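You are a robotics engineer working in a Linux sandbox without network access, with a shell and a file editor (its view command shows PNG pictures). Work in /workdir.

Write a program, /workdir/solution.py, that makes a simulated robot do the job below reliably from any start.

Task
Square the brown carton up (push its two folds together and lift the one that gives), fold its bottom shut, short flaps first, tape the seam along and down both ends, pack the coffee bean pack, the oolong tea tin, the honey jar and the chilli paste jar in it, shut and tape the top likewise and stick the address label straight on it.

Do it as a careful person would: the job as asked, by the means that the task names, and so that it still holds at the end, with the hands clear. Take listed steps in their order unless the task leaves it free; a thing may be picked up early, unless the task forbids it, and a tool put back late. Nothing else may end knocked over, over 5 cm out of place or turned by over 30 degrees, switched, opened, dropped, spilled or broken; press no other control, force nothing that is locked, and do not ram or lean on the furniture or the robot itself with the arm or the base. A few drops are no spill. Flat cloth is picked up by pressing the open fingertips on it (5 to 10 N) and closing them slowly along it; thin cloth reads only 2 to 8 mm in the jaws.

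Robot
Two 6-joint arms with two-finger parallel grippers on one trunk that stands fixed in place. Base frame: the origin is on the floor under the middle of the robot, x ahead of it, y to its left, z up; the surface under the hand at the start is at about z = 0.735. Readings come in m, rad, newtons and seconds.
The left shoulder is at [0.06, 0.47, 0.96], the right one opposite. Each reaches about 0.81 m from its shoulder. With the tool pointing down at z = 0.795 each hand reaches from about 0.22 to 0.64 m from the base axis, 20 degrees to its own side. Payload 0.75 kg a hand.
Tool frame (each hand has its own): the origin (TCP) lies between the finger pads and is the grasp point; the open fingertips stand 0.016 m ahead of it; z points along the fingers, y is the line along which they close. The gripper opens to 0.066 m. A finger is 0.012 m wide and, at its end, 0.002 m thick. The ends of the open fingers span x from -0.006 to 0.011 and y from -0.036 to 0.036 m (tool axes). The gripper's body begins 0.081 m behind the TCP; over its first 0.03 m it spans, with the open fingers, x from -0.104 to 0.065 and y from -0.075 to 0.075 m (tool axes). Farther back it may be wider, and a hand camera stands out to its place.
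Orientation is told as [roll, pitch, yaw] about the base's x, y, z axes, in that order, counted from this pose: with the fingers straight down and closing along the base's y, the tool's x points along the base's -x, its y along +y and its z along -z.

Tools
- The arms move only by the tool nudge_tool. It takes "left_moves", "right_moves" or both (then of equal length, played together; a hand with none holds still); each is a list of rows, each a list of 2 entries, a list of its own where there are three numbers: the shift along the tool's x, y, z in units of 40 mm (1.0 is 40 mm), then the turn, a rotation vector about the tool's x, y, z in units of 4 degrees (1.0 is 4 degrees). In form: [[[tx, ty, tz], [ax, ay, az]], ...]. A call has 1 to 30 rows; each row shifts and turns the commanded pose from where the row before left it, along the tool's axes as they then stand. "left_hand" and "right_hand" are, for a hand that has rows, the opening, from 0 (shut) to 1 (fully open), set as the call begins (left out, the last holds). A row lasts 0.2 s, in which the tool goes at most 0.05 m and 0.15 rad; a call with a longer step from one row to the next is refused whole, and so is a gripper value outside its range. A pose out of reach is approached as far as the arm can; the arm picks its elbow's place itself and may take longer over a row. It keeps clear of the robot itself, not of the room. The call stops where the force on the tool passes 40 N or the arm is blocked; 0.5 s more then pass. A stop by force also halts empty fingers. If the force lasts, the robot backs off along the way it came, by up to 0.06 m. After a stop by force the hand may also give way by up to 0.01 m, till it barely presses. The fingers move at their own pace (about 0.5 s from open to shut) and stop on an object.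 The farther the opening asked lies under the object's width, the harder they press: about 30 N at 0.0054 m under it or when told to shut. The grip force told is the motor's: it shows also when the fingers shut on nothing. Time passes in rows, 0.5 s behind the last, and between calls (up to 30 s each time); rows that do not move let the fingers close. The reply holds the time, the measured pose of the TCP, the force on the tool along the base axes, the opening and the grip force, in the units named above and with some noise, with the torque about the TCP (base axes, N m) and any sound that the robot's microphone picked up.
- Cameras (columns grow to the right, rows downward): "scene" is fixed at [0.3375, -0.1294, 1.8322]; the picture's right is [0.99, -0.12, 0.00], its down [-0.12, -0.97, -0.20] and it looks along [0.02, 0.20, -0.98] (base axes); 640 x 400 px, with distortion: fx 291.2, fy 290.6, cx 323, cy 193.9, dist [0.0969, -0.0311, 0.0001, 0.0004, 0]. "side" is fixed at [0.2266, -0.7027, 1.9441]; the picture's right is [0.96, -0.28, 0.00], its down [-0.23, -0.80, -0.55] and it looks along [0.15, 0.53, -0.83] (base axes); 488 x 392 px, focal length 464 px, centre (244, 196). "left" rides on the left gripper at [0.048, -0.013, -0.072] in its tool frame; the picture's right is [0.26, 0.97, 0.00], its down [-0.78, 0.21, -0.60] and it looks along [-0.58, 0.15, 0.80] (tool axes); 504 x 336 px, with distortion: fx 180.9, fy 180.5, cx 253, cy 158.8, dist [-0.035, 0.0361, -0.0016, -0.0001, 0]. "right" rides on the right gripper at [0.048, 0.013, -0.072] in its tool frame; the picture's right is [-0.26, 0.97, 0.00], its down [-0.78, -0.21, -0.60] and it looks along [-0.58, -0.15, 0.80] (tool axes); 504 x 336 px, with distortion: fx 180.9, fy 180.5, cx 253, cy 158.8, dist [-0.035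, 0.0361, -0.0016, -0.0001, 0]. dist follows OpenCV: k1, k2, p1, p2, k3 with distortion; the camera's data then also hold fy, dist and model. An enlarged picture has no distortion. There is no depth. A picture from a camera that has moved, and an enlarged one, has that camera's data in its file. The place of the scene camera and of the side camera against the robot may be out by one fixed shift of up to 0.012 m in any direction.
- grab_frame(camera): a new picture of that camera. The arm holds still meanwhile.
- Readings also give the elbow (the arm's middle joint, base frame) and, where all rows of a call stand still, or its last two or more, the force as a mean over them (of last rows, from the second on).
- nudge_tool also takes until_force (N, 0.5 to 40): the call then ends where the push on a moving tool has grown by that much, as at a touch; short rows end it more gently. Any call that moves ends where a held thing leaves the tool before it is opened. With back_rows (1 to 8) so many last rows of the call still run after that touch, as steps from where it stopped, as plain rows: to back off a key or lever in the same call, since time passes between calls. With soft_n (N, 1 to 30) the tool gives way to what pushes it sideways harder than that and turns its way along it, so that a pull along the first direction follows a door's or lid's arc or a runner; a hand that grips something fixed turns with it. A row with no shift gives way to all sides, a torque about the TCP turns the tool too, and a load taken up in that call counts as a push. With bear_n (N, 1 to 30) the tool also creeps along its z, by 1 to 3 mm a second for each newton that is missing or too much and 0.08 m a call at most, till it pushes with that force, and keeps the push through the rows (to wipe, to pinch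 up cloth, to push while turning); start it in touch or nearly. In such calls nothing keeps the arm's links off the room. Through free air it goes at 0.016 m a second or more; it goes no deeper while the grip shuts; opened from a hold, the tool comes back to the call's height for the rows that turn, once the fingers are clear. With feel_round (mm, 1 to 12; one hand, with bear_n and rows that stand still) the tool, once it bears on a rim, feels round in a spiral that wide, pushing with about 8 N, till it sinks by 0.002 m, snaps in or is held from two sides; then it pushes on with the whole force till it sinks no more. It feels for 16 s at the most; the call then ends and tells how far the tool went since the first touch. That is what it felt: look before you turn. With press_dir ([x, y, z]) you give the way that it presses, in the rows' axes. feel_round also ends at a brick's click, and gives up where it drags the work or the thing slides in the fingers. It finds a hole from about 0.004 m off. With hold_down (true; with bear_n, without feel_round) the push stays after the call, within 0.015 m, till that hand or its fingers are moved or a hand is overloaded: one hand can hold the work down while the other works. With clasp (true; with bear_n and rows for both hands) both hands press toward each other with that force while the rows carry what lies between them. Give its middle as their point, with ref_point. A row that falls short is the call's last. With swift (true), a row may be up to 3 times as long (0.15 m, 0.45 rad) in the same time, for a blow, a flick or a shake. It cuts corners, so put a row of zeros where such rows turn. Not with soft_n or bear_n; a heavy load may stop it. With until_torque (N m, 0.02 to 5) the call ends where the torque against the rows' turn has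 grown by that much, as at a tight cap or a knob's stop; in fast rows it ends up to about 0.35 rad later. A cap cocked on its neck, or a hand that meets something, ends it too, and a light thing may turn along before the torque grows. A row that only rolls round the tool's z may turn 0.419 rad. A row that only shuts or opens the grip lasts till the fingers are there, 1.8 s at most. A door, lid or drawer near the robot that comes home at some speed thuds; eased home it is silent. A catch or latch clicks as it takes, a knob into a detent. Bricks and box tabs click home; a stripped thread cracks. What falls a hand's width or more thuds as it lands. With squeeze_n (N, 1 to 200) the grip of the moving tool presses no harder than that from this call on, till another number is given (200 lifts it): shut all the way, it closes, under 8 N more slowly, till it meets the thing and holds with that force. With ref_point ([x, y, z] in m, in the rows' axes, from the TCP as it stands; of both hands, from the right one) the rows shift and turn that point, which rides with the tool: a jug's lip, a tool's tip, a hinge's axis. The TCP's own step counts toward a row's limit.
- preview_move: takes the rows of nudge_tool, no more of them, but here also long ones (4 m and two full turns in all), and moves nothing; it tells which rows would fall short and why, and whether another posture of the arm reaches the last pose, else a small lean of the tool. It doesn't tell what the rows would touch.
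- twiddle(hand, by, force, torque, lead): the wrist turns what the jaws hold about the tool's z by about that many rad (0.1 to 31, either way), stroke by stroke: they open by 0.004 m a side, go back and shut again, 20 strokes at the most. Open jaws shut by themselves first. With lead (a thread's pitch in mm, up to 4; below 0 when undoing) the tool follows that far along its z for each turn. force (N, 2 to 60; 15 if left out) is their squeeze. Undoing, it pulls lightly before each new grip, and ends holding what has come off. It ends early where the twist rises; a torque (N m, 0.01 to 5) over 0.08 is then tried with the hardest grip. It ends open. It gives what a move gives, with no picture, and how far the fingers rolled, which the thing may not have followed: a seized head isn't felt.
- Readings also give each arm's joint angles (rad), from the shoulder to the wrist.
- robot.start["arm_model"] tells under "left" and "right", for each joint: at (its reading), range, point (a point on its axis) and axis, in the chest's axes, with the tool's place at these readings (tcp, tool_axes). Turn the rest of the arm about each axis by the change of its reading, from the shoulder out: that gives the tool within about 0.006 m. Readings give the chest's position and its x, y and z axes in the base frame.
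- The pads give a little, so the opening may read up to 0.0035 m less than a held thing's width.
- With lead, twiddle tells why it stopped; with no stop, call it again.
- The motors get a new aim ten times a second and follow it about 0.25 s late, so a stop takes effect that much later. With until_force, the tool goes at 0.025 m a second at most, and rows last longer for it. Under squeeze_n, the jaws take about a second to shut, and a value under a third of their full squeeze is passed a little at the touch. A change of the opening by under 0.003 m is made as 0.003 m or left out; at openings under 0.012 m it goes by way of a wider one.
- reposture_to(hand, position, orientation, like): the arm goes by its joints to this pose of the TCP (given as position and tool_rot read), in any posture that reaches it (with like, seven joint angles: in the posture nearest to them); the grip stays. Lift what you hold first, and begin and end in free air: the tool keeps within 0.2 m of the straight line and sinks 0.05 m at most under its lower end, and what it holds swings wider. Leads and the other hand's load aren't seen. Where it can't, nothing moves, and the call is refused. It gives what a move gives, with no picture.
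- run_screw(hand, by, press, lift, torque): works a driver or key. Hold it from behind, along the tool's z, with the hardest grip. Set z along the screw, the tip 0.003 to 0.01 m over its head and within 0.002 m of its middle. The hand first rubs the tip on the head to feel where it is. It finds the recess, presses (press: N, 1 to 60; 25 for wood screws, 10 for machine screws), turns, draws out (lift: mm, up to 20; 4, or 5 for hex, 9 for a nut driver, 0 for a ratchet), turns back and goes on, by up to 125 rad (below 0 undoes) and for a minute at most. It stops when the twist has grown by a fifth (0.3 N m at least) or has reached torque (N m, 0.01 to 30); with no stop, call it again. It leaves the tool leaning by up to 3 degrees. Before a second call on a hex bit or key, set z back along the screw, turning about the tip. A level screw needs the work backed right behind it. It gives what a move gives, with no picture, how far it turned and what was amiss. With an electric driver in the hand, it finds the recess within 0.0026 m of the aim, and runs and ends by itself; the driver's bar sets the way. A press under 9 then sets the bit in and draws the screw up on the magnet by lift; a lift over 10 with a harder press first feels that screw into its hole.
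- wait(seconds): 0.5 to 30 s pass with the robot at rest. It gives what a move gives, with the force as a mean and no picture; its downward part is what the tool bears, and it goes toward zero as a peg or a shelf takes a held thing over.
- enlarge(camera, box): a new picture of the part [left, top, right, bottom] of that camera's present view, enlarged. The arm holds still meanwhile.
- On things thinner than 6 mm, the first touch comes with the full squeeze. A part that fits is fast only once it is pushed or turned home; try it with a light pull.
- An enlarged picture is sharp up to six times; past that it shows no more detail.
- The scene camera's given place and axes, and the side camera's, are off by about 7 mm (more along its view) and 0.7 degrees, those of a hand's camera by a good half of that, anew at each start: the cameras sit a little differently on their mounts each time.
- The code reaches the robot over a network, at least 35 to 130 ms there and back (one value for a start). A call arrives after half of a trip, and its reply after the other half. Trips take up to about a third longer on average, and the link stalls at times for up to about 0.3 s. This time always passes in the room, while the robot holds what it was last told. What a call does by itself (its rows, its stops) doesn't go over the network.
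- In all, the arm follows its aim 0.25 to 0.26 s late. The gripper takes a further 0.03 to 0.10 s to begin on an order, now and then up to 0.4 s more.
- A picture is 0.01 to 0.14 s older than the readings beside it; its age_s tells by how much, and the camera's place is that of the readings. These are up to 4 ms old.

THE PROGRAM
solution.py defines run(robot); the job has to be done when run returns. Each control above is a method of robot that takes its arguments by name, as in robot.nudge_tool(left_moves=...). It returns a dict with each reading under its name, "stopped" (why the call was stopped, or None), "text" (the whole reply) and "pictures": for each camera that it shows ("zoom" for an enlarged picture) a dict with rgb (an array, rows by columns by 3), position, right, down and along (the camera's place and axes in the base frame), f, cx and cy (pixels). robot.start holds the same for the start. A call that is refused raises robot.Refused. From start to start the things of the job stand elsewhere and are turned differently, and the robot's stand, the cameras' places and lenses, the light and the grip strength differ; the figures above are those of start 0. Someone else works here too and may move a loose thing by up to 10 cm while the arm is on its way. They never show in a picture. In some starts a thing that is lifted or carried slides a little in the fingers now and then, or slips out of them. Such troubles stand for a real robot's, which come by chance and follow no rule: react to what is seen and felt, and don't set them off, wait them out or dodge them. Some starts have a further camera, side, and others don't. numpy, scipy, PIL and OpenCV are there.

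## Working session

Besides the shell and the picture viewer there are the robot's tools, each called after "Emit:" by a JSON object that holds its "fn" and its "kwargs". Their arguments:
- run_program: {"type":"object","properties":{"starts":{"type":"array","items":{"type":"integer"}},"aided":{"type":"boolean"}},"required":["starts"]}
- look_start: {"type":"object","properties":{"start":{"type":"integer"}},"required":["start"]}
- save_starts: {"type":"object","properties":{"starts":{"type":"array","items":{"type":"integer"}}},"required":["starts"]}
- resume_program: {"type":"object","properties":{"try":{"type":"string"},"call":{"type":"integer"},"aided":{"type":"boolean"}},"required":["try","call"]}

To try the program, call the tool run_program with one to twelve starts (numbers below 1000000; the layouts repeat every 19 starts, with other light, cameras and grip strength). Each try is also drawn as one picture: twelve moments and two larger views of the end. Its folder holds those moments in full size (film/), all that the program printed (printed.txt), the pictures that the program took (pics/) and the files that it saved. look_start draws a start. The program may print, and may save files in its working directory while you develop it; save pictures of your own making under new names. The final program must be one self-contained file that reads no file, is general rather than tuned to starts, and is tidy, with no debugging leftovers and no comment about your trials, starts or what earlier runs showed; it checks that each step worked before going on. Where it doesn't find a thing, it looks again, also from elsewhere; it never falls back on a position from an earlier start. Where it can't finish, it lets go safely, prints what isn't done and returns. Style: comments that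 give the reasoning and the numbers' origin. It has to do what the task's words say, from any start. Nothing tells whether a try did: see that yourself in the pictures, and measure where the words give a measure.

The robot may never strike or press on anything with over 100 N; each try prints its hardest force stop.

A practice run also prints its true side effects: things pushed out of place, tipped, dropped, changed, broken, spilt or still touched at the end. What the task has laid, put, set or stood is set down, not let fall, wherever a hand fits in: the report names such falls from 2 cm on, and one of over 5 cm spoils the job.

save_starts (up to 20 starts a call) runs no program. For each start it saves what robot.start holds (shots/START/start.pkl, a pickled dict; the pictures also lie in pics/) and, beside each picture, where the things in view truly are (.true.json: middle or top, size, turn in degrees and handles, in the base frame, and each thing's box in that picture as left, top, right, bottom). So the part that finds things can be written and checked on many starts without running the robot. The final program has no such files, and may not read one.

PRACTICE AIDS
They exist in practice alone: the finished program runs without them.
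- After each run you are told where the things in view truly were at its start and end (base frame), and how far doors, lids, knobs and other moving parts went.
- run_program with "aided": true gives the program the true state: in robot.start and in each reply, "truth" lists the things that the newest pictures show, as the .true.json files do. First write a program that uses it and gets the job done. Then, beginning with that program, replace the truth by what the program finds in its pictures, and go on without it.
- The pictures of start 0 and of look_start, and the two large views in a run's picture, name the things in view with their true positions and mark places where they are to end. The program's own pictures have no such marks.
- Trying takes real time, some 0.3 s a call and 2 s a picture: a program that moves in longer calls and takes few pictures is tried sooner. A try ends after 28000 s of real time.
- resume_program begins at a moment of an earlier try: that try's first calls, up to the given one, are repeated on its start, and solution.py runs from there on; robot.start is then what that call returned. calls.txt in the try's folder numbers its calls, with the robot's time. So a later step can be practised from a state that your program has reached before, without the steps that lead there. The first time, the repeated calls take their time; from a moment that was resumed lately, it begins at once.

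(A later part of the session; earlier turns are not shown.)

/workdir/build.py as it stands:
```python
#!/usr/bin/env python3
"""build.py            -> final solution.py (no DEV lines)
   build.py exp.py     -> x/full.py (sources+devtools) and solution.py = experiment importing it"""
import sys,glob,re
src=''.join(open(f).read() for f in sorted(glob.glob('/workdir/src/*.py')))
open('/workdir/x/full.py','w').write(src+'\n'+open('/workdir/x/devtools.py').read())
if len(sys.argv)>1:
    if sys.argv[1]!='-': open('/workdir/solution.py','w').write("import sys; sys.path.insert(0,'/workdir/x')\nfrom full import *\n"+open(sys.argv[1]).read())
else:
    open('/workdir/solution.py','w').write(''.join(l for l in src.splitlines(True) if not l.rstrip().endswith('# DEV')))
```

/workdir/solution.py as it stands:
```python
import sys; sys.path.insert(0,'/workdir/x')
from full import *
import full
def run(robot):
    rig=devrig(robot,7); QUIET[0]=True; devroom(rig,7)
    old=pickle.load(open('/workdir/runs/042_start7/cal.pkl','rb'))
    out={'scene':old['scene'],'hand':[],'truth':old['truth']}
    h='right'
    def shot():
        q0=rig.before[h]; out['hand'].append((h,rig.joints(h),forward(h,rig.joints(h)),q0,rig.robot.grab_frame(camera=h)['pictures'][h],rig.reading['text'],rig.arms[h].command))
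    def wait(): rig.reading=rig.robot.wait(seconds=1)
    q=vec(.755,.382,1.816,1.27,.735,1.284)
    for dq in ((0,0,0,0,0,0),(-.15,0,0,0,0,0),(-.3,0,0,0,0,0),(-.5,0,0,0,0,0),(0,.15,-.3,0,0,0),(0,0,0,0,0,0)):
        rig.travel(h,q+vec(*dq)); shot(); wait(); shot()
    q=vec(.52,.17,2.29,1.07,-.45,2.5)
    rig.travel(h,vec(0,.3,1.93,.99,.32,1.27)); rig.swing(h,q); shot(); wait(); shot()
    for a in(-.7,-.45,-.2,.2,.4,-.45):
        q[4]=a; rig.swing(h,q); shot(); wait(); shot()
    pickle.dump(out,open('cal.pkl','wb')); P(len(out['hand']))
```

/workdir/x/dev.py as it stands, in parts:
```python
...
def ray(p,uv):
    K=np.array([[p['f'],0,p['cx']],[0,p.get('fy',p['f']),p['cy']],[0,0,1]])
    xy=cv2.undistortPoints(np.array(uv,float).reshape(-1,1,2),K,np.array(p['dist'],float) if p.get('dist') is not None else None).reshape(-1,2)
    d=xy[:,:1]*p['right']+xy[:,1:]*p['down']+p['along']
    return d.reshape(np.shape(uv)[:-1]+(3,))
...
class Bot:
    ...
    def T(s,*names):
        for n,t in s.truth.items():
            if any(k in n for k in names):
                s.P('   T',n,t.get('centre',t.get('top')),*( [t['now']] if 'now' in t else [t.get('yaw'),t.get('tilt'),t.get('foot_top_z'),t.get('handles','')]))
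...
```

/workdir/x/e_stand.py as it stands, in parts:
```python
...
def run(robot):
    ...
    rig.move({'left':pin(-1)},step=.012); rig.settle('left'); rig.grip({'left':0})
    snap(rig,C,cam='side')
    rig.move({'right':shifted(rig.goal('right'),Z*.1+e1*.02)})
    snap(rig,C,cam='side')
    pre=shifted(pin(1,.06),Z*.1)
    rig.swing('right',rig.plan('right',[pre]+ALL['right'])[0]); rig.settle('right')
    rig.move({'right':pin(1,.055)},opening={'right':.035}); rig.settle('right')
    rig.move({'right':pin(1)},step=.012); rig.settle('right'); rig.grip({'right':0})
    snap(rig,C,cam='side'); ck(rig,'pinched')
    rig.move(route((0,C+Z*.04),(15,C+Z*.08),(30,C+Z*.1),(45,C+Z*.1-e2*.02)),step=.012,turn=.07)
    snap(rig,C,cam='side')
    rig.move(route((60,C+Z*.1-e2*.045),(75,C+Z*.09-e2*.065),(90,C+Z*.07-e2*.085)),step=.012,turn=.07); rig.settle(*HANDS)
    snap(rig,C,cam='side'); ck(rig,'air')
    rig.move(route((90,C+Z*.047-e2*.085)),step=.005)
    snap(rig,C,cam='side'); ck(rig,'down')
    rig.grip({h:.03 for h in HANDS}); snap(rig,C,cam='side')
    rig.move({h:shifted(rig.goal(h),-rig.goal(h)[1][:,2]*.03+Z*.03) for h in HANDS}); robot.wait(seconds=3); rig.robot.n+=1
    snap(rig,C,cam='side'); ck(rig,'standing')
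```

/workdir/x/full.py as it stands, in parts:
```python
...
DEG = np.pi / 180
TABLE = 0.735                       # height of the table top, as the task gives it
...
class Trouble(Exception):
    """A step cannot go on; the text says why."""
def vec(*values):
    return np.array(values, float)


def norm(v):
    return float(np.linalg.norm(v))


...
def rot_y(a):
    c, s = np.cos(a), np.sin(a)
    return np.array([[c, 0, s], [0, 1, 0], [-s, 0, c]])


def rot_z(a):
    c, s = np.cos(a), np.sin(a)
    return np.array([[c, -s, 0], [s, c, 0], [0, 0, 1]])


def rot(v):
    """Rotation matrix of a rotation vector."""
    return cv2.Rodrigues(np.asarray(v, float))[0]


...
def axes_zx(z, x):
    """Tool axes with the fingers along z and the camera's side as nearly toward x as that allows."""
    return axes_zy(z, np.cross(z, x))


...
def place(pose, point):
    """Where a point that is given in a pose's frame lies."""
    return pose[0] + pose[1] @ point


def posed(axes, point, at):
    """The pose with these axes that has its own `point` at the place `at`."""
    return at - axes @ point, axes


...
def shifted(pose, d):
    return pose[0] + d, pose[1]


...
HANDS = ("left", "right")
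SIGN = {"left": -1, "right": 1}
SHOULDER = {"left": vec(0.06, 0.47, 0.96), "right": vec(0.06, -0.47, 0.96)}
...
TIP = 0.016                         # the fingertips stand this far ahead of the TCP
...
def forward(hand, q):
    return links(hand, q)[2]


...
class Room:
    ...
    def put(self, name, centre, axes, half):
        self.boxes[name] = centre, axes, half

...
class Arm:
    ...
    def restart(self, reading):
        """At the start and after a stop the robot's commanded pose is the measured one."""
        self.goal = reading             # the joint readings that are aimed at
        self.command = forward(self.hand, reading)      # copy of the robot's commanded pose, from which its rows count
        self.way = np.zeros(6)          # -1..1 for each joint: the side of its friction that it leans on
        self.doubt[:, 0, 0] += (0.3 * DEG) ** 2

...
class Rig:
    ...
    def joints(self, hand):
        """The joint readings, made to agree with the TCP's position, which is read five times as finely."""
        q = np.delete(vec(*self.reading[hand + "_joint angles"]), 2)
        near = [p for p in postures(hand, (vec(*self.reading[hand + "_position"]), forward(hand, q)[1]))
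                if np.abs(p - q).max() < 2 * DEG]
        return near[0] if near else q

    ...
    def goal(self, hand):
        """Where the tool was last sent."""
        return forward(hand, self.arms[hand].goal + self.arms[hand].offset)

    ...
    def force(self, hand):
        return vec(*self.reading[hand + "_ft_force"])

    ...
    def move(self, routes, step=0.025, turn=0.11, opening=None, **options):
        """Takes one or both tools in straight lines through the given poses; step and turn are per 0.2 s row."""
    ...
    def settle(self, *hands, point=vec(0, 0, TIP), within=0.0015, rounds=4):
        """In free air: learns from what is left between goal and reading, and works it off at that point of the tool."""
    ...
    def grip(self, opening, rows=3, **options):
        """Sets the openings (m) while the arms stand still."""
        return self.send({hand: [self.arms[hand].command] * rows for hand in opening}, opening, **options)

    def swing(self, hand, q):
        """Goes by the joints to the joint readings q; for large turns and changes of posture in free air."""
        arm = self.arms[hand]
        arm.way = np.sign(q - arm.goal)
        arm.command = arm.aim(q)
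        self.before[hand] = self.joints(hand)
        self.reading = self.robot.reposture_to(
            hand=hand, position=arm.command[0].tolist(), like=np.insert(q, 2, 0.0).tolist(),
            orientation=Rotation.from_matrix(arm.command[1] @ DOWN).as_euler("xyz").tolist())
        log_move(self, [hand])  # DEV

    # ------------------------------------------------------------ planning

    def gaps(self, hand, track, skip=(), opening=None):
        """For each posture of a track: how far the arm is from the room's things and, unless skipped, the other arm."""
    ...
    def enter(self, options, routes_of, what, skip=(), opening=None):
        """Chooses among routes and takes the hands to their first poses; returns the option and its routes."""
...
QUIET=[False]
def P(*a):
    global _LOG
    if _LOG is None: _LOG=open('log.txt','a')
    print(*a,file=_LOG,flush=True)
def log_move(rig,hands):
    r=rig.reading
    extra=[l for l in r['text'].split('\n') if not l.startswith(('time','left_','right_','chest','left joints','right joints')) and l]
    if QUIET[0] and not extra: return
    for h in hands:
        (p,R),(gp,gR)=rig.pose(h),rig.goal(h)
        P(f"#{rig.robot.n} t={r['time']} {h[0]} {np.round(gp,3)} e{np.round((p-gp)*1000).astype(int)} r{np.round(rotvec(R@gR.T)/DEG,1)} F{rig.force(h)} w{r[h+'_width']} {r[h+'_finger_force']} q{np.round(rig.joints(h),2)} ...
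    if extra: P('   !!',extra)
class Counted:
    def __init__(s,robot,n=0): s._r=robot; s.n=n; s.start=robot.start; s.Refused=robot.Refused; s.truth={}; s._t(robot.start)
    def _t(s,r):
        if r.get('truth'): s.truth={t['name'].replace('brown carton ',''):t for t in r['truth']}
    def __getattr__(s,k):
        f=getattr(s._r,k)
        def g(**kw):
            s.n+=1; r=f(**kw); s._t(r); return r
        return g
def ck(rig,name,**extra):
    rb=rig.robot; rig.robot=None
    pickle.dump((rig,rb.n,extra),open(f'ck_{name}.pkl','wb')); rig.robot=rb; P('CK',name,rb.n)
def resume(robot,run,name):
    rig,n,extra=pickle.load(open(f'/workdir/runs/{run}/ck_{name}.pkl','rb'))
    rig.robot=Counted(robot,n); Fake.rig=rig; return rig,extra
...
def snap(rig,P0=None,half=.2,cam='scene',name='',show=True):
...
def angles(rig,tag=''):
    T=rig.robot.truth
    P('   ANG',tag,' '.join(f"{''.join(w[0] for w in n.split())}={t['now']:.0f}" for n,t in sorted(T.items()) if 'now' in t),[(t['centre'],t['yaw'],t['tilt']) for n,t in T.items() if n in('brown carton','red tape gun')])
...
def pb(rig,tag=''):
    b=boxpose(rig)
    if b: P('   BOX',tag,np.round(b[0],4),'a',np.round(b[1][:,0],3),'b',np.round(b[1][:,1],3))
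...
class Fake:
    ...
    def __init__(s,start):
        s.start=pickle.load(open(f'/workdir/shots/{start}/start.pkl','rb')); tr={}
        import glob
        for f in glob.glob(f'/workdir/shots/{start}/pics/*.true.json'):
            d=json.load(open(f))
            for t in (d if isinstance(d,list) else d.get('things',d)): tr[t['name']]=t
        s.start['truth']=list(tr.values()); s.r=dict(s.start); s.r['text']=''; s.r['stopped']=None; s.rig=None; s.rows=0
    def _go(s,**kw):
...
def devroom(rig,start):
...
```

View /workdir/v/m.png

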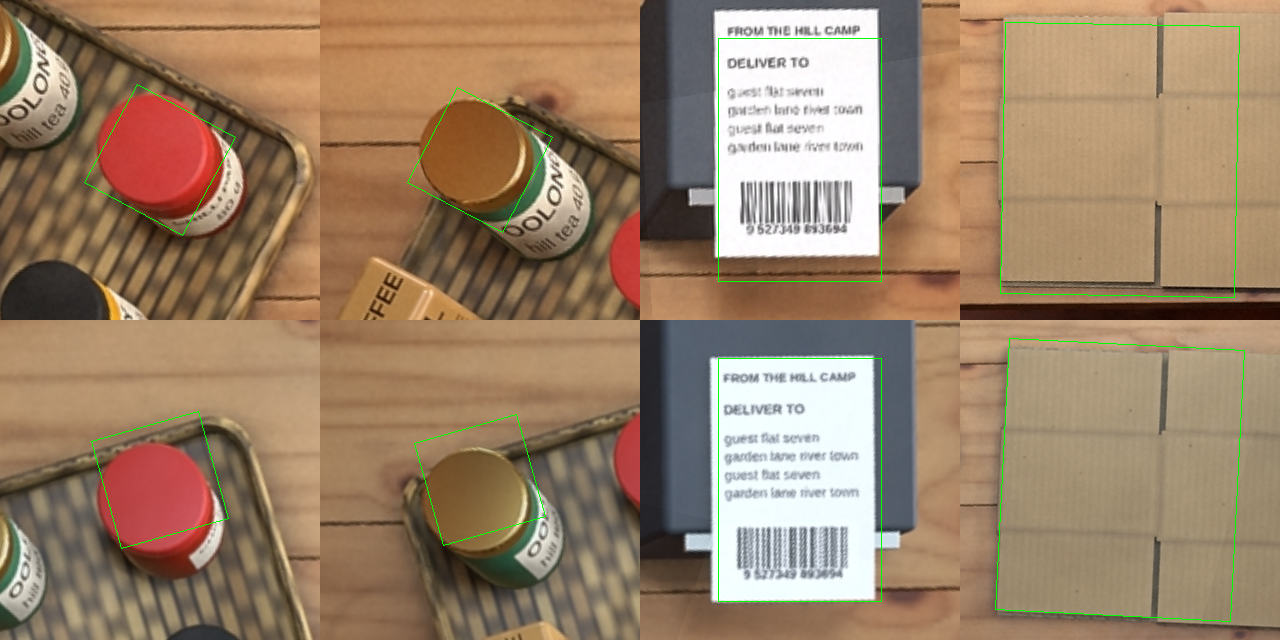

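```bash
cd /workdir/x && cat > cal6.py <<'EOF'
from full import *
import dev
def load(s):
    d=pickle.load(open(f'../runs/042_start{s}/cal.pkl','rb'));L=pickle.load(open(f'locw{s}.pkl','rb'));obs=[]
    for (h,q,pose,q0,p,txt,cmd),r in zip(d['hand'],L):
        if r is None or not .0003<r[4]<.0012 or len(r[1])<18: continue
        k=np.linspace(0,len(r[1])-1,18).astype(int); T=forward(h,q)
        rays=dev.ray(p,r[2][k])@T[1]; rays/=np.linalg.norm(rays,axis=1)[:,None]
        obs.append((h,q,T[1].T@(p['position']-T[0]),rays,r[1][k],np.sign(q-q0)))
    return obs,d['scene'][0]['position']
def resid(x,obs,C):
    out=[];Rs=rot(x[3:6]);c=C+x[:3]
    for h,q,cam,rays,Pt,sg in obs:
        a=x[6:33] if h=='left' else x[33:60]
        p,R=forward(h,q+a[:6]+a[18:24]*sg); B=rot(a[15:18]); p=SHOULDER[h]+a[12:15]+B@(p-SHOULDER[h]); R=B@R
        r=(Pt-C)@Rs.T; Pw=c+r*((TABLE-c[2])/r[:,2:3])
        d=(Pw-p-R@(cam+a[6:9]))@(R@rot(a[9:12])); d/=np.linalg.norm(d,axis=1)[:,None]
        out.append(np.cross(d,rays).ravel()*200)
    return np.concatenate(out)
if __name__=='__main__':
  for s in (7,16):
    obs,C=load(s)
    for name,b,t in (('plain',1e-6,1e-6),('shift',.008,1e-6),('shift+tilt',.008,.01)):
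        pr=np.r_[[.01]*3,[.012]*3,np.tile(np.r_[[.06]*6,[.004]*3,[.007]*3,[b]*3,t,t,1e-6,[.002]*6,[1]*3],2)]
        f=lambda u:np.r_[resid(u*pr,obs,C),u*.5]
        r=least_squares(f,np.zeros(60),loss='soft_l1',f_scale=.5,max_nfev=25);x=r.x*pr
        print(s,name,'cost',round(r.cost,1),'scene',np.round(x[:3]*1e3,1),np.round(x[3:6]/DEG,2))
        for a in (x[6:33],x[33:60]): print('    off',np.round(a[:6]/DEG,1),'mount',np.round(a[6:9]*1e3,1),'base',np.round(a[12:15]*1e3,1),np.round(a[15:17]/DEG,2))
EOF
time python3 cal6.py; python3 - <<'EOF'
import pickle
for s in (7,16,0,3):
    st=pickle.load(open(f'/workdir/shots/{s}/start.pkl','rb'))
    print(s,st['chest position'],st['chest axes'],[ (h,st['arm_model'][h][0] if isinstance(st['arm_model'][h],list) else st['arm_model'][h]['joints'][0]) for h in('left','right')])
EOF
```

```text
7 plain cost 576.6 scene [-9.3 -5.8  6.3] [-0.1  -0.15  0.86]
    off [-0.3 -0.3  0.2 -1.2 -1.8 -0.5] mount [-2.7  3.7  5. ] base [0. 0. 0.] [ 0. -0.]
    off [-0.8 -0.1 -0.3  3.4 -3.8  1.5] mount [ 2.5 -3.2  5.5] base [ 0. -0. -0.] [0. 0.]
7 shift cost 572.0 scene [-7.7 -4.8  7.3] [-0.06 -0.17  0.46]
    off [ 0.1 -0.2  0.1 -1.2 -1.8 -0.5] mount [-2.7  3.7  5. ] base [5.8 2.2 0.4] [ 0. -0.]
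    off [-1.1 -0.3 -0.3  3.4 -3.8  1.5] mount [ 2.7 -3.3  5.7] base [-0.8  0.6 -0.9] [0. 0.]
7 shift+tilt cost 570.0 scene [-7.2 -5.4  7.3] [-0.01 -0.15  0.44]
    off [ 0.2 -0.2  0.1 -1.2 -1.8 -0.4] mount [-2.7  3.6  5. ] base [ 5.5  2.4 -0.5] [ 0.07 -0.15]
    off [-1.2 -0.1 -0.3  3.4 -3.8  1.5] mount [ 2.7 -3.4  5.6] base [-0.8  0.8 -0.7] [0.09 0.  ]
16 plain cost 308.7 scene [-4.6 -6.3  3.5] [-0.56 -0.5   0.33]
    off [-1.5 -0.2  0.3  2.7  1.8  1.7] mount [-1.9 -3.2  2.2] base [0. 0. 0.] [ 0. -0.]
    off [-0.3 -0.   0.   2.6 -0.6  1.8] mount [ 1.2 -1.  -1.1] base [-0. -0.  0.] [-0. -0.]
16 shift cost 241.6 scene [-2.  -7.1  9.1] [-0.41 -0.4   0.16]
    off [-1.2  0.2 -0.   2.7  1.8  1.9] mount [-1.3 -3.2  2.8] base [1.7 5.  3.1] [ 0. -0.]
    off [-0.3 -0.3  0.1  2.6 -0.6  2. ] mount [ 1.7 -1.1 -0.2] base [-0.4 -0.5 -1.1] [0. 0.]
16 shift+tilt cost 228.5 scene [-1.4 -6.9  7.9] [-0.43 -0.42  0.09]
    off [-1.1  0.6 -0.2  2.7  1.8  1.9] mount [-1.4 -3.3  2.6] base [0.8 4.9 0.1] [-0.09 -0.59]
    off [-0.4 -0.2  0.   2.6 -0.6  2. ] mount [ 1.7 -1.1 -0.3] base [ 0.1 -0.5 -0.4] [0.08 0.04]
real	0m43.780s
user	0m51.428s
sys	0m0.184s
Traceback (most recent call last):
  File "<stdin>", line 4, in <module>
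KeyError: 'joints'
```

```bash
cd /workdir/x && python3 - <<'EOF'
import pickle,numpy as np
from full import *
for s in (7,16,0,3):
    st=pickle.load(open(f'/workdir/shots/{s}/start.pkl','rb'))
    print(s,st['chest position'],st['chest axes'])
    for h in HANDS:
        m=st['arm_model'][h]
        if s==7 and h=='left': print(m)
        q=np.delete(vec(*st[h+'_joint angles']),2); print('   ',h,(forward(h,q)[0]-st[h+'_position'])*1000, [np.round(j['point'],4) for j in m['joint'][:2]] if 'joint' in m else '')
EOF
```

```text
7 [-0.0, 0.0, 0.96] [[1.0, 0.0, 0.0], [0.0, 1.0, 0.0], [0.0, 0.0, 1.0]]
{'at': [0.47106, -0.43354, 0.0, 1.86576, -0.00122, 1.71671, 0.47002], 'range': [[-3.05433, 3.05433], [-1.81514, 1.22173], [0.0, 0.0], [0.03491, 3.10669], [-3.05433, 3.05433], [-1.8326, 2.19911], [-3.05433, 3.05433]], 'point': [[0.06, 0.47, -0.048], [0.06, 0.47, 0.0], [0.06, 0.47, 0.0], [-0.0042, 0.5027, 0.2973], [0.1724, 0.4128, 0.3249], [0.2606, 0.3678, 0.3387], [0.26, 0.3683, 0.2339]], 'axis': [[0.0, 0.0, -1.0], [0.4538, 0.8911, 0.0], [0.0, 0.0, 0.0], [0.4538, 0.8911, 0.0], [-0.8826, 0.4494, -0.1381], [0.4536, 0.8912, 0.0012], [0.006, -0.0043, 1.0]], 'slides': [False, False, False, False, False, False, False], 'tcp': [0.2595, 0.3687, 0.139], 'tool_axes': [[-1.0, 0.0, 0.0052], [0.0, 1.0, 0.0043], [-0.0052, 0.0043, -1.0]]}
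    left [ 0.3417  0.0798 -0.1953] 
    right [ 0.6029  0.1019 -0.0324] 
16 [0.0001, 0.0, 0.96] [[1.0, 0.0, 0.0], [0.0, 1.0, 0.0], [0.0, 0.0, 1.0]]
    left [ 0.481   0.0772 -0.1744] 
    right [ 0.1264  0.0978 -0.9872] 
0 [0.0001, 0.0, 0.96] [[1.0, 0.0, 0.0], [0.0, 1.0, 0.0], [0.0, 0.0, 1.0]]
    left [ 0.4279  0.311  -0.3114] 
    right [ 0.3295  0.3067 -0.5298] 
3 [-0.0, 0.0001, 0.9601] [[1.0, 0.0, 0.0], [0.0, 1.0, 0.0], [0.0, 0.0, 1.0]]
    left [ 0.3289 -0.2967 -0.3776] 
    right [ 0.3906  0.0626 -0.7312] 
```

```bash
cd /workdir
python3 - <<'EOF'
p='/workdir/x/devtools.py'; s=open(p).read()
s=s.replace("""        if r.get('truth'): s.truth={t['name'].replace('brown carton ',''):t for t in r['truth']}
""","""        if r.get('truth'): s.truth={t['name'].replace('brown carton ',''):mine(t) for t in r['truth']}
""")
s=s.replace("class Counted:","""FRAME=[.6,.0105,-.002]
def mine(t):
    t=dict(t); R=rot_z(FRAME[0]*DEG); f=lambda p:[round(float(v),4) for v in R@vec(*p)+vec(FRAME[1],FRAME[2],0)]
    for k in('centre','pivot','top'):
        if k in t: t[k]=f(t[k])
    if 'handles' in t: t['handles']=[f(p) for p in t['handles']]
    if 'yaw' in t: t['yaw']=round(t['yaw']+FRAME[0],1)
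    return t
class Counted:""")
s=s.replace("""        for t in (d if isinstance(d,list) else d.get('things',d)): tr[t['name']]=t
    tr.update(""","""        for t in (d if isinstance(d,list) else d.get('things',d)): tr[t['name']]=mine(t)
    tr.update(""")
open(p,'w').write(s)
EOF
cat > e1.py <<'EOF'
import full
SIDES=(('left',1),('right',-1))
def run(robot):
    rig,ex=resume(robot,'038_start7','short'); QUIET[0]=True; tr=devroom(rig,7)
    E=vec(.451,.046,.861); L=E+Z*.051
    rig.move({h:shifted(rig.goal(h),Z*.06+Y*.04*-SIGN[h]) for h in HANDS})
    rig.room.put('carton',E,np.eye(3),vec(.08,.115,.127))
    def A(s,el): return axes_zx(-s*Y*np.cos(el*DEG)-Z*np.sin(el*DEG),Z)
    def flap(hinge,out,a,r,n): return hinge+(Z*np.cos(a*DEG)-out*np.sin(a*DEG))*r+(Z*np.sin(a*DEG)+out*np.cos(a*DEG))*n
    def push(s,a,r,el,x): return posed(A(s,el),vec(0,0,TIP),flap(L+Y*s*.11-Z*.005+X*x,s*Y,a,r,.006))
    def lpush(sx,a,Ax,y,r=.06,n=.005,pt=vec(0,0,TIP)): return posed(Ax,pt,flap(L+X*sx*.075+Y*y,sx*X,a,r,n))
    def turn(p,a,sx=-1):
        H=L+X*sx*.075; R=rot_y(-sx*a*DEG); return H+R@(p[0]-H),R@p[1]
    def both(a,r): return {'left':push(1,a+6,r,45,.03),'right':push(-1,a,r*.8,50,-.0768)}
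    def seq(*w): return {h:[both(*k)[h] for k in w] for h in HANDS}
    def show(t): angles(rig,t); P('      ',rig.force('left'),rig.force('right'),[np.round((rig.pose(h)[0]-rig.goal(h)[0])*1000) for h in HANDS])
    rig.enter([0],lambda o:seq((-25,.07),(85,.05)),'fold',skip=('carton',),opening=.025); rig.grip({'left':0},rows=1); rig.settle(*HANDS)
    rig.move(seq((0,.06),(30,.05),(60,.05),(85,.05)),step=.008); rig.settle(*HANDS); show(85)
    rig.grip({'right':0}); show('pinched'); p=rig.goal('right')
    if not rig.move({'right':[turn(p,a) for a in range(5,46,5)]},step=.005,turn=.06): return
    show(45)
    AL=A(1,65)
    rig.move({'left':[shifted(rig.goal('left'),Z*.05),shifted(lpush(-1,40,AL,.04),Z*.04+X*.06),shifted(lpush(-1,40,AL,.04),Z*.04-X*.01),lpush(-1,28,AL,.04)]},step=.015); rig.settle('left'); show('left over')
    rig.move({'left':lpush(-1,42,AL,.04)},step=.005); show('left on')
    rig.grip({'right':.012}); q=rig.goal('right'); rig.move({'right':[shifted(q,-q[1][:,2]*.03-Y*.01),shifted(q,-q[1][:,2]*.06-Y*.04)]},step=.012); show('right out')
    rig.move({'left':[lpush(-1,60,AL,.04),lpush(-1,75,AL,.04,r=.055),lpush(-1,90,AL,.04,r=.05,n=.001)]},step=.005); show('near shut'); snap(rig,E,cam='side')
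    def AR(o): return axes_zx(rot_z(o[0]*DEG)@X*np.cos(o[1]*DEG)-Z*np.sin(o[1]*DEG),Z)
    o,_=rig.enter([(hd,el) for hd in(85,75,65) for el in(45,35,25)],lambda o:{'right':[lpush(1,a,AR(o),-.06,r) for a,r in((-15,.11),(-15,.06),(45,.055),(90,.05))]},'far',skip=('carton',),opening=0); rig.settle('right')
    rig.move({'right':lpush(1,-15,AR(o),-.06)},step=.012); rig.settle('right')
    for a in(30,60,90):
        rig.move({'right':[lpush(1,a-20,AR(o),-.06,.055),lpush(1,a-10,AR(o),-.06,.055),lpush(1,a,AR(o),-.06,.055,.003)]},step=.006); show(('far',a))
    H=posed(A(1,65),vec(0,0,TIP),L+Y*.07+Z*.002)
    rig.move({'left':[lpush(-1,60,AL,.04),lpush(-1,35,AL,.04),shifted(H,Z*.075)]},step=.012); rig.grip({'left':.066}); rig.settle('left'); show('left open')
    rig.move({'left':H},step=.008); show('left holds'); snap(rig,E,cam='side')
    rig.move({'right':shifted(rig.goal('right'),Z*.04-Y*.08)}); show('right off')
    rig.room.put('carton',E-Z*.035,np.eye(3),vec(.08,.115,.092)); ck(rig,'shut',E=E)
    g=tr['red tape gun']; g=rig.robot.truth.get('red tape gun',g); P(g); Rg=rot_z(g['yaw']*DEG); G=(vec(*g['centre'])-Rg@vec(-.036,-.0095,0),Rg)
    snap(rig,E,.3); pb(rig)
EOF
./build.py e1.py && ./dry 7 ; cat /tmp/dry/log.txt | grep CHOICE
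```

```text
dry ok, rows 139
   CHOICE fold 1.0 0
   CHOICE far 1.0 (85, 35)
```

Emit:
{"fn": "resume_program", "kwargs": {"try": "038_start7", "call": 84, "aided": true}}

```text
start 7: the program crashed; ended at 160 s after 30 calls; force stops 0; side effects: pc carton left top is still touched; pc carton front bottom is still touched; picture: runs/046_start7/film.png
truly, at the start (base frame, m): brown carton middle [0.361, 0.13, 0.737], turned -91.0 degrees; coffee bean pack middle [0.369, 0.528, 0.779], turned -28.0 degrees; brown carton inside top [0.316, 0.131, 0.813], turned -91.0 degrees; oolong tea tin middle [0.449, 0.486, 0.776], turned -28.0 degrees; honey jar middle [0.327, 0.449, 0.771], turned -28.0 degrees; chilli paste jar middle [0.406, 0.406, 0.765], turned -28.0 degrees; address label middle [0.394, -0.356, 0.81], turned -90.0 degrees; label feeder middle [0.42, -0.356, 0.772], turned -90.0 degrees; red tape gun middle [0.419, -0.195, 0.764], turned 4.0 degrees; flat produce tray middle [0.388, 0.467, 0.742], turned -28.0 degrees; brown carton left bottom flap middle [0.276, 0.166, 0.743], turned to 0.0 degrees (shut 90.0, open 0.0); brown carton left wall middle [0.361, 0.165, 0.743], turned to 2.0 degrees (shut 90.0, open 0.0); brown carton front bottom flap middle [0.272, 0.131, 0.737], turned to 0.0 degrees (shut 90.0, open 0.0)
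truly, at the end (base frame, m): brown carton middle [0.506, -0.012, 1.004], turned -65.0 degrees; coffee bean pack middle [0.369, 0.528, 0.779], turned -28.0 degrees; brown carton inside top [0.561, 0.027, 0.946], turned -65.0 degrees; oolong tea tin middle [0.449, 0.486, 0.776], turned -28.0 degrees; honey jar middle [0.327, 0.449, 0.771], turned -28.0 degrees; chilli paste jar middle [0.406, 0.406, 0.765], turned -28.0 degrees; address label middle [0.394, -0.356, 0.81], turned -90.0 degrees; brown carton left top flap middle [0.402, 0.078, 0.929], turned to 0.1 degrees (shut 90.0, open 0.0); brown carton left wall middle [0.477, 0.106, 0.955], turned to 86.0 degrees (shut 90.0, open 0.0); brown carton front bottom flap middle [0.545, -0.006, 1.055], turned to -87.5 degrees (shut 90.0, open 0.0); brown carton right bottom flap middle [0.609, -0.039, 0.932], turned to 67.8 degrees (shut 90.0, open 0.0); brown carton right wall middle [0.569, -0.092, 0.908], turned to 86.0 degrees (shut 90.0, open 0.0); brown carton left bottom flap middle [0.552, 0.104, 0.972], turned to 50.2 degrees (shut 90.0, open 0.0); brown carton back top flap middle [0.461, -0.004, 0.833], turned to 0.9 degrees (shut 90.0, open 0.0); brown carton back wall middle [0.541, 0.027, 0.859], turned to 94.1 degrees (shut 90.0, open 0.0); brown carton front top flap middle [0.427, -0.043, 0.977], turned to -0.5 degrees (shut 90.0, open 0.0)
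truly, parts that move: brown carton left bottom flap turns from 90 (shut) to 0 (open) degrees: 0 at the start, 0 to 89.2 on the way, 50.2 at the end; brown carton left wall turns from 90 (shut) to 0 (open) degrees: 2 at the start, 2 to 91 on the way, 86 at the end; brown carton front bottom flap turns from 90 (shut) to 0 (open) degrees: 0 at the start, -88.7 to 41.7 on the way, -87.5 at the end; brown carton right bottom flap turns from 90 (shut) to 0 (open) degrees: 52.1 at the start, 52.1 to 89.4 on the way, 67.8 at the end; brown carton right wall turns from 90 (shut) to 0 (open) degrees: 87.4 at the start, 84.5 to 91 on the way, 86 at the end; brown carton back bottom flap turns from 90 (shut) to 0 (open) degrees: 0.4 at the start, -1.2 to 0.4 on the way, -1.2 at the end; brown carton back wall turns from 90 (shut) to 0 (open) degrees: 92.6 at the start, 89.8 to 95.5 on the way, 94.1 at the end; brown carton right top flap turns from 90 (shut) to 0 (open) degrees: 0.2 at the start, 0.2 to 2.4 on the way, 1 at the end
Traceback (most recent call last):
  File "solution.py", line 31, in run
    rig.move({'right':lpush(1,-15,AR(o),-.06)},step=.012); rig.settle('right')
    ~~~~~~~~^^^^^^^^^^^^^^^^^^^^^^^^^^^^^^^^^^^^^^^^^^^^^
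  File "/workdir/x/full.py", line 355, in move
    return self.follow(tracks, opening, **options)
           ~~~~~~~~~~~^^^^^^^^^^^^^^^^^^^^^^^^^^^^
  File "/workdir/x/full.py", line 326, in follow
    return self.send({hand: [self.arms[hand].aim(q) for q in track] for hand, track in tracks.items()},
           ~~~~~~~~~^^^^^^^^^^^^^^^^^^^^^^^^^^^^^^^^^^^^^^^^^^^^^^^^^^^^^^^^^^^^^^^^^^^^^^^^^^^^^^^^^^^
  File "/workdir/x/full.py", line 316, in send
    self.reading = self.robot.nudge_tool(**call)
                   ~~~~~~~~~~~~~~~~~~~~~^^^^^^^^
  File "/workdir/x/full.py", line 513, in g
    s.n+=1; r=f(**kw); s._t(r); return r
              ~^^^^^^
Refused: row 1 steps farther than a row can; nothing moved
```

```bash
cd /workdir && C=150 ./L 3 440
```

```text
/workdir/runs/046_start7
   CHOICE fold 1.0 0
   ANG 85 bbf=-1 bw=93 fbf=-1 lbf=89 ltf=0 lw=87 rbf=84 rtf=0 rw=87 [([0.373, 0.0458, 0.861], -89.4, 90)]
       [1.3 0.2 2.4] [-0.6 -0.4  4. ] [array([ 1., -0., -0.]), array([-0.,  1., -1.])]
   ANG pinched bbf=-1 bw=93 fbf=-1 lbf=89 ltf=0 lw=87 rbf=75 rtf=0 rw=87 [([0.372, 0.0458, 0.861], -89.4, 90)]
       [1.8 0.6 3. ] [-0.8 -2.1  8. ] [array([-0., -1.,  0.]), array([-1.,  1., -1.])]
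   ANG 45 bbf=-1 bw=93 fbf=40 lbf=89 ltf=0 lw=87 rbf=86 rtf=0 rw=87 [([0.3731, 0.0428, 0.861], -88.4, 90)]
       [ 0.9 -0.7  2.9] [-4.8 -3.7  3.8] [array([-1., -2.,  0.]), array([ 1., -1., -1.])]
   ANG left over bbf=-1 bw=93 fbf=41 ftf=1 lbf=88 lw=87 rbf=86 rtf=0 rw=87 [([0.374, 0.0438, 0.862], -88.4, 90)]
       [ 0.1 -0.7 -1.8] [-3.8 -2.4  3.4] [array([ 0., -0., -1.]), array([ 1., -1., -1.])]
   ANG left on bbf=-1 bw=93 fbf=42 ftf=1 lbf=88 lw=87 rbf=86 rtf=0 rw=87 [([0.374, 0.0438, 0.862], -88.4, 90)]
       [-4.1  1.7 -0.7] [-2.5 -1.8  2. ] [array([-1., -1.,  0.]), array([ 1., -1., -1.])]
   ANG right out bbf=-1 fbf=22 ftf=-0 lbf=82 ltf=0 lw=90 rbf=85 rtf=2 rw=90 [([0.3988, -0.0309, 0.891], -87.4, 100)]
       [-3.5  1.4 -0.5] [ 5.6  3.  -2.2] [array([ 1., -2.,  2.]), array([ 0., -0., -5.])]
   ANG near shut bbf=-1 fbf=24 ftf=-0 lbf=81 ltf=0 lw=91 rbf=85 rtf=2 rw=91 [([0.3999, -0.0379, 0.883], -86.4, 98)]
       [-0.2  1.5  9.4] [4.3 1.6 0.6] [array([ 1., -2.,  9.]), array([ 0., -3., -6.])]
   ANG s00_ bbf=-1 fbf=24 ftf=-0 lbf=81 ltf=0 lw=91 rbf=85 rtf=2 rw=91 [([0.3999, -0.0379, 0.883], -86.4, 98)]
   CHOICE far 1.0 (85, 35)
#113 t=159.5 r [ 0.558 -0.027  1.026] e[ 36 -42  -7] r[-1.2 -2.3 -3. ] F[ 2.7 -6.2  0.8] w0.0215 27.5 q[0.46 0.83 0.69 0.77 1.19 1.93]
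   !! ['stops so far: 1', 'stopped in row 2 (right hand): the arm was blocked; the commanded pose is now the measured one']
           ~~~~~~~~~~~~^^
Refused: row 1 steps farther than a row can; nothing moved
```

View /workdir/v/m.png

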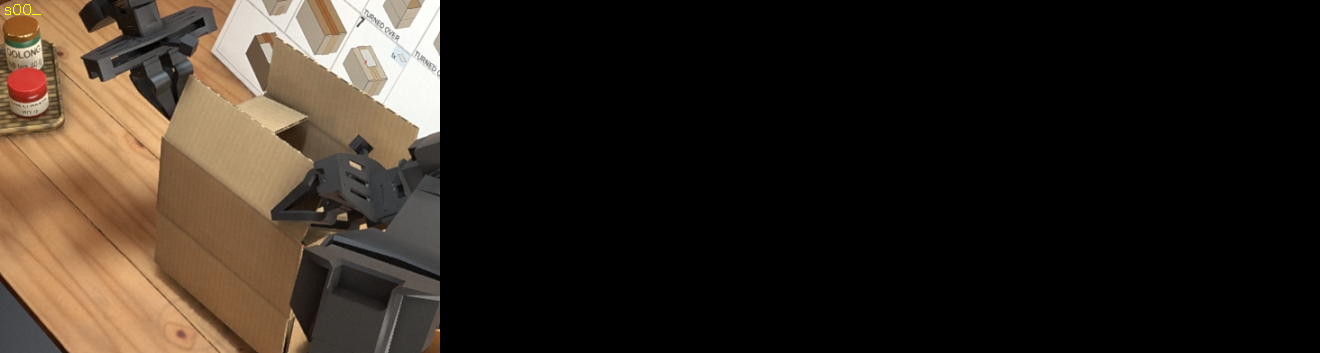

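```bash
cd /workdir
python3 - <<'EOF'
p='/workdir/src/b_rig.py'; s=open(p).read()
s=s.replace("""        log_move(self, [hand])  # DEV
""","""        log_move(self, [hand])  # DEV
        if self.reading["stopped"]:
            arm.restart(self.joints(hand))
            raise Trouble(f"the {hand} arm met something on its way")
""")
open(p,'w').write(s)
EOF
cat > e1.py <<'EOF'
import full
def run(robot):
    rig,ex=resume(robot,'038_start7','short'); QUIET[0]=True; tr=devroom(rig,7)
    E=vec(.450,.046,.861); L=E+Z*.051; W=.066
    rig.move({h:shifted(rig.goal(h),Z*.06+Y*.04*-SIGN[h]) for h in HANDS})
    rig.room.put('carton',E,np.eye(3),vec(.08,.115,.127))
    def A(s,el): return axes_zx(-s*Y*np.cos(el*DEG)-Z*np.sin(el*DEG),Z)
    def flap(hinge,out,a,r,n): return hinge+(Z*np.cos(a*DEG)-out*np.sin(a*DEG))*r+(Z*np.sin(a*DEG)+out*np.cos(a*DEG))*n
    def short(s,a,r,x): return flap(L+Y*s*.11-Z*.005+X*x,s*Y,a,r,.006)
    def rolled(s,sx,el,rho):
        "axes, outer tip, inner tip; the finger on side sx is raised"
        R=A(s,el); k=np.sign(R[0,1])*sx
        R=max((R@rot_z(q*rho) for q in(1,-1)),key=lambda M:M[2,1]*k*np.sign(rho+1e-9))
        return R,vec(0,k*W/2,TIP),vec(0,-k*W/2,TIP)
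    def sweep(s,sx,a,r,zi,el=35,n=.008,y=.035):
        O=flap(L+X*sx*.075,sx*X,a,r,n); rho=np.arcsin(np.clip((O[2]-L[2]-zi)/(W*np.cos(el*DEG)),-.9,.9))
        R,o,i=rolled(s,sx,el,rho); O[1]=L[1]+s*(.11-y)+(R@(o-i))[1]
        return posed(R,o,O)
    first=sweep(-1,-1,0,.035,.001,n=.016); R,o,i=rolled(-1,-1,35,np.arcsin(.034/(W*np.cos(35*DEG)))); xi=place(first,i)[0]-L[0]
    def both(a,r): return {'left':posed(A(1,50),vec(0,0,TIP),short(1,a*1.25,r,.0768)),'right':posed(R,i,short(-1,a,r,xi))}
    def seq(*w): return {h:[both(*k)[h] for k in w] for h in HANDS}
    def show(t): angles(rig,t); P('      ',rig.force('left'),rig.force('right'),[np.round((rig.pose(h)[0]-rig.goal(h)[0])*1000) for h in HANDS])
    SW=((0,.035),(15,.036),(30,.04),(45,.048),(60,.055),(75,.058))
    near=[sweep(-1,-1,a,r,.001) for a,r in SW]+[sweep(-1,-1,88,.058,.008,n=.003)]
    far=[sweep(1,1,a,r,.012) for a,r in SW]+[sweep(1,1,90,.045,.003,n=.003,el=45)]
    rig.enter([0],lambda o:{'left':seq((-20,.07),(90,.04))['left']+far,'right':seq((-20,.07),(90,.04))['right']+near},'fold',skip=('carton',),opening=W); rig.grip({'left':.025},rows=1); rig.settle(*HANDS)
    rig.move(seq((0,.06),(30,.05),(60,.045),(90,.038)),step=.008); show(90)
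    rig.grip({'left':0}); show('pinched')
    if not rig.move({'right':near[:3]},step=.005,turn=.06): return
    show(30)
    if not rig.move({'right':near[3:]},step=.005,turn=.06): return
    show('near'); snap(rig,E,cam='side')
    # shut the right hand over the near flap, pressing
    rig.move({'right':sweep(-1,-1,88,.058,.02,n=.003)},step=.005)
    q=rig.goal('right'); o=vec(0,np.sign(-q[1][0,1])*W/2,TIP); at=place(q,o)
    rig.move({'right':[posed(q[1],vec(0,0,TIP),at-X*.008)]},step=.012,opening={'right':0}); rig.move({'right':posed(A(-1,50),vec(0,0,TIP),at-X*.008-Z*.003)},step=.008); show('anchor')
    rig.grip({'left':.025}); rig.move({'left':posed(A(1,45),vec(0,0,TIP),short(1,75,.04,.0768))},step=.008); rig.grip({'left':W}); show('left open')
    rig.move({'left':far[:3]},step=.006,turn=.08); show('far 30')
    rig.move({'left':far[3:]},step=.006,turn=.08); show('far'); snap(rig,E,cam='side')
    rig.move({'right':shifted(rig.goal('right'),Z*.04-Y*.08)}); show('right off'); snap(rig,E,cam='side')
    rig.room.put('carton',E-Z*.035,np.eye(3),vec(.08,.115,.092)); ck(rig,'shut',E=E); pb(rig)
EOF
./build.py e1.py && ./dry 7 ; cat /tmp/dry/log.txt | grep CHOICE
```

```text
dry ok, rows 99
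   CHOICE fold 1.0 0
```

Emit:
{"fn": "resume_program", "kwargs": {"try": "038_start7", "call": 84, "aided": true}}

```text
start 7: the program ran to its end; ended at 153 s after 24 calls; force stops 0; side effects: pc carton back bottom is still touched; pc carton front bottom is still touched; pc carton right bottom is still touched; picture: runs/047_start7/film.png
truly, at the start (base frame, m): brown carton middle [0.361, 0.13, 0.737], turned -91.0 degrees; coffee bean pack middle [0.369, 0.528, 0.779], turned -28.0 degrees; brown carton inside top [0.316, 0.131, 0.813], turned -91.0 degrees; oolong tea tin middle [0.449, 0.486, 0.776], turned -28.0 degrees; honey jar middle [0.327, 0.449, 0.771], turned -28.0 degrees; chilli paste jar middle [0.406, 0.406, 0.765], turned -28.0 degrees; address label middle [0.394, -0.356, 0.81], turned -90.0 degrees; label feeder middle [0.42, -0.356, 0.772], turned -90.0 degrees; red tape gun middle [0.419, -0.195, 0.764], turned 4.0 degrees; flat produce tray middle [0.388, 0.467, 0.742], turned -28.0 degrees; brown carton left bottom flap middle [0.276, 0.166, 0.743], turned to 0.0 degrees (shut 90.0, open 0.0); brown carton left wall middle [0.361, 0.165, 0.743], turned to 2.0 degrees (shut 90.0, open 0.0); brown carton front bottom flap middle [0.272, 0.131, 0.737], turned to 0.0 degrees (shut 90.0, open 0.0)
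truly, at the end (base frame, m): brown carton middle [0.372, -0.052, 0.889], turned -69.0 degrees; coffee bean pack middle [0.369, 0.528, 0.779], turned -28.0 degrees; brown carton inside top [0.449, -0.024, 0.923], turned -69.0 degrees; oolong tea tin middle [0.449, 0.486, 0.776], turned -28.0 degrees; honey jar middle [0.327, 0.449, 0.771], turned -28.0 degrees; chilli paste jar middle [0.406, 0.406, 0.765], turned -28.0 degrees; address label middle [0.394, -0.356, 0.81], turned -90.0 degrees; brown carton front bottom flap middle [0.371, -0.057, 0.976], turned to -22.8 degrees (shut 90.0, open 0.0); brown carton left bottom flap middle [0.423, 0.06, 0.952], turned to 52.2 degrees (shut 90.0, open 0.0); brown carton left wall middle [0.399, 0.086, 0.884], turned to 94.8 degrees (shut 90.0, open 0.0); brown carton right bottom flap middle [0.477, -0.094, 0.944], turned to 54.2 degrees (shut 90.0, open 0.0); brown carton right wall middle [0.481, -0.122, 0.874], turned to 94.8 degrees (shut 90.0, open 0.0); brown carton back bottom flap middle [0.528, 0.02, 0.955], turned to -11.4 degrees (shut 90.0, open 0.0); brown carton back wall middle [0.508, 0.016, 0.869], turned to 85.2 degrees (shut 90.0, open 0.0); brown carton left top flap middle [0.387, 0.085, 0.8], turned to 0.0 degrees (shut 90.0, open 0.0); brown carton front top flap middle [0.359, -0.053, 0.802], turned to 0.8 degrees (shut 90.0, open 0.0)
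truly, parts that move: brown carton left bottom flap turns from 90 (shut) to 0 (open) degrees: 0 at the start, 0 to 97.1 on the way, 52.2 at the end; brown carton left wall turns from 90 (shut) to 0 (open) degrees: 2 at the start, 2 to 94.8 on the way, 94.8 at the end; brown carton front bottom flap turns from 90 (shut) to 0 (open) degrees: 0 at the start, -22.8 to 27.3 on the way, -22.8 at the end; brown carton right bottom flap turns from 90 (shut) to 0 (open) degrees: 52.1 at the start, 52.1 to 84.1 on the way, 54.2 at the end; brown carton right wall turns from 90 (shut) to 0 (open) degrees: 87.4 at the start, 86.8 to 94.8 on the way, 94.8 at the end; brown carton back bottom flap turns from 90 (shut) to 0 (open) degrees: 0.4 at the start, -38.9 to 0.4 on the way, -11.4 at the end; brown carton back wall turns from 90 (shut) to 0 (open) degrees: 92.6 at the start, 85.2 to 93.2 on the way, 85.2 at the end; brown carton right top flap turns from 90 (shut) to 0 (open) degrees: 0.2 at the start, 0.2 to 0.2 on the way, 0.2 at the end
```

```bash
cd /workdir && C=150 ./L 3 440
```

```text
/workdir/runs/047_start7
   CHOICE fold 1.0 0
   ANG 90 bbf=0 btf=1 bw=93 fbf=-0 lbf=97 ltf=0 lw=87 rbf=83 rw=87 [([0.374, 0.0458, 0.861], -88.4, 90)]
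       [ 1.3 -0.9  6.2] [ 1.1 -0.4  4.5] [array([ 0., -1.,  8.]), array([-0.,  2.,  5.])]
   ANG pinched bbf=0 btf=2 bw=93 fbf=-0 lbf=91 ltf=0 lw=87 rbf=84 rw=87 [([0.375, 0.0468, 0.861], -88.4, 90)]
       [-1.2  0.3  7.3] [ 1.1 -0.3  4.5] [array([ 0., -0.,  7.]), array([-0.,  2.,  4.])]
   ANG 30 bbf=0 btf=4 bw=93 fbf=6 lbf=91 ltf=0 lw=87 rbf=84 rw=87 [([0.381, 0.0479, 0.861], -87.4, 90)]
       [ 2.7 -0.1  5. ] [-8.4 -4.6  3.4] [array([5., 4., 7.]), array([-6.,  3.,  3.])]
   ANG near bbf=0 btf=9 bw=93 fbf=27 lbf=91 ltf=0 lw=87 rbf=79 rw=87 [([0.3941, 0.037, 0.861], -81.4, 90)]
       [ 7.  -0.6  4.1] [-12.    1.3  14.8] [array([9., 9., 6.]), array([-16.,  18.,  22.])]
   ANG s00_ bbf=0 btf=9 bw=93 fbf=27 lbf=91 ltf=0 lw=87 rbf=79 rw=87 [([0.3941, 0.037, 0.861], -81.4, 90)]
   ANG anchor bbf=-4 btf=4 bw=93 fbf=-6 lbf=91 ltf=0 lw=87 rbf=53 rw=87 [([0.4012, 0.0301, 0.861], -77.4, 90)]
       [9.5 0.1 5.6] [-12.7  -6.7  10.7] [array([11., 10.,  7.]), array([-10.,   9.,  15.])]
   ANG left open bbf=-11 btf=1 bw=93 fbf=-8 lbf=91 ltf=0 lw=87 rbf=53 rw=87 [([0.3921, 0.034, 0.861], -72.4, 88)]
       [16.5  2.3 -8. ] [-14.6  -7.9  12.7] [array([ 19.,  24., -10.]), array([-17.,  13.,  15.])]
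   ANG far 30 bbf=-39 btf=1 bw=93 fbf=-8 ftf=6 lbf=86 lw=87 rbf=53 rw=87 [([0.3781, 0.0399, 0.861], -70.4, 87)]
       [29.4  1.3 -6. ] [-22.7  -5.5  11.9] [array([37., 35., -6.]), array([-29.,  20.,  14.])]
   ANG far bbf=-24 btf=1 bw=93 fbf=-18 ftf=7 lbf=85 lw=87 rbf=54 rw=87 [([0.3661, 0.0357, 0.865], -59.4, 90)]
       [ 9.8 17.7  3.9] [-16.1  -6.4  11.4] [array([45., 49.,  7.]), array([-26.,  17.,  13.])]
   ANG s01_ bbf=-24 btf=1 bw=93 fbf=-18 ftf=7 lbf=85 lw=87 rbf=54 rw=87 [([0.3661, 0.0357, 0.865], -59.4, 90)]
   ANG right off bbf=-11 bw=85 fbf=-23 ftf=1 lbf=52 ltf=0 lw=95 rbf=54 rw=95 [([0.383, -0.0501, 0.889], -68.4, 98)]
       [ 7.3 -0.4 -0.1] [-2.3  4.  -1.4] [array([10.,  3.,  4.]), array([-13.,   9.,  -3.])]
   ANG s02_ bbf=-11 bw=85 fbf=-23 ftf=1 lbf=52 ltf=0 lw=95 rbf=54 rw=95 [([0.383, -0.0501, 0.889], -68.4, 98)]
CK shut 108
   BOX  [ 0.4511 -0.0159  0.8791] a [ 0.4   -0.915 -0.045] b [-0.14  -0.012 -0.99 ]
```

View /workdir/v/m.png

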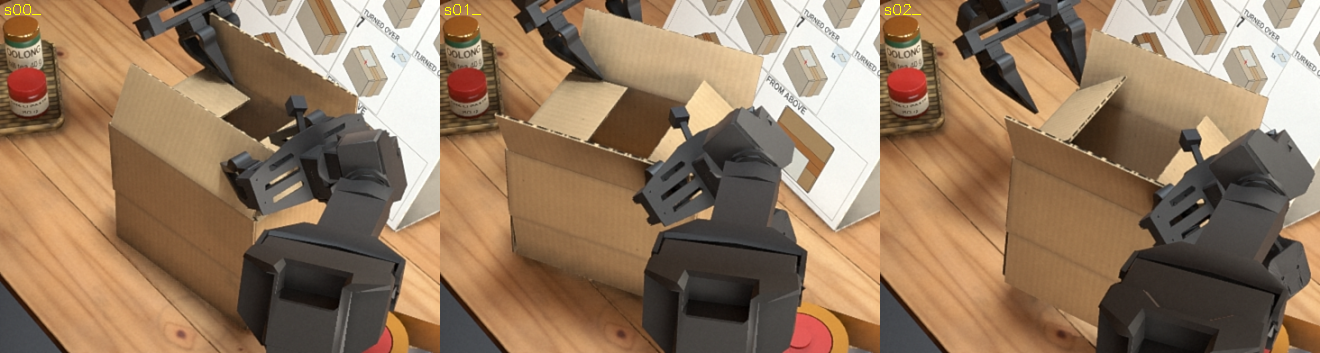

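```bash
cd /workdir && cp e1.py x/e_long2.py && python3 - <<'EOF'
s=open('/workdir/x/e_long2.py').read()
i=s.index("    if not rig.move({'right':near[:3]}")
s=s[:i]+"""    ck(rig,'pinched')
    for k in (0,2,3):
        rig.move({'right':near[k]},step=.005,turn=.06); show(k); snap(rig,cam='right',show=0); snap(rig,L-Y*.09-X*.03,.09,show=0); snap(rig,L-Y*.09-X*.03,.09,cam='side',show=0)
"""
open('/workdir/e1.py','w').write(s)
EOF
./build.py e1.py && ./dry 7
```

```text
dry ok, rows 33
```

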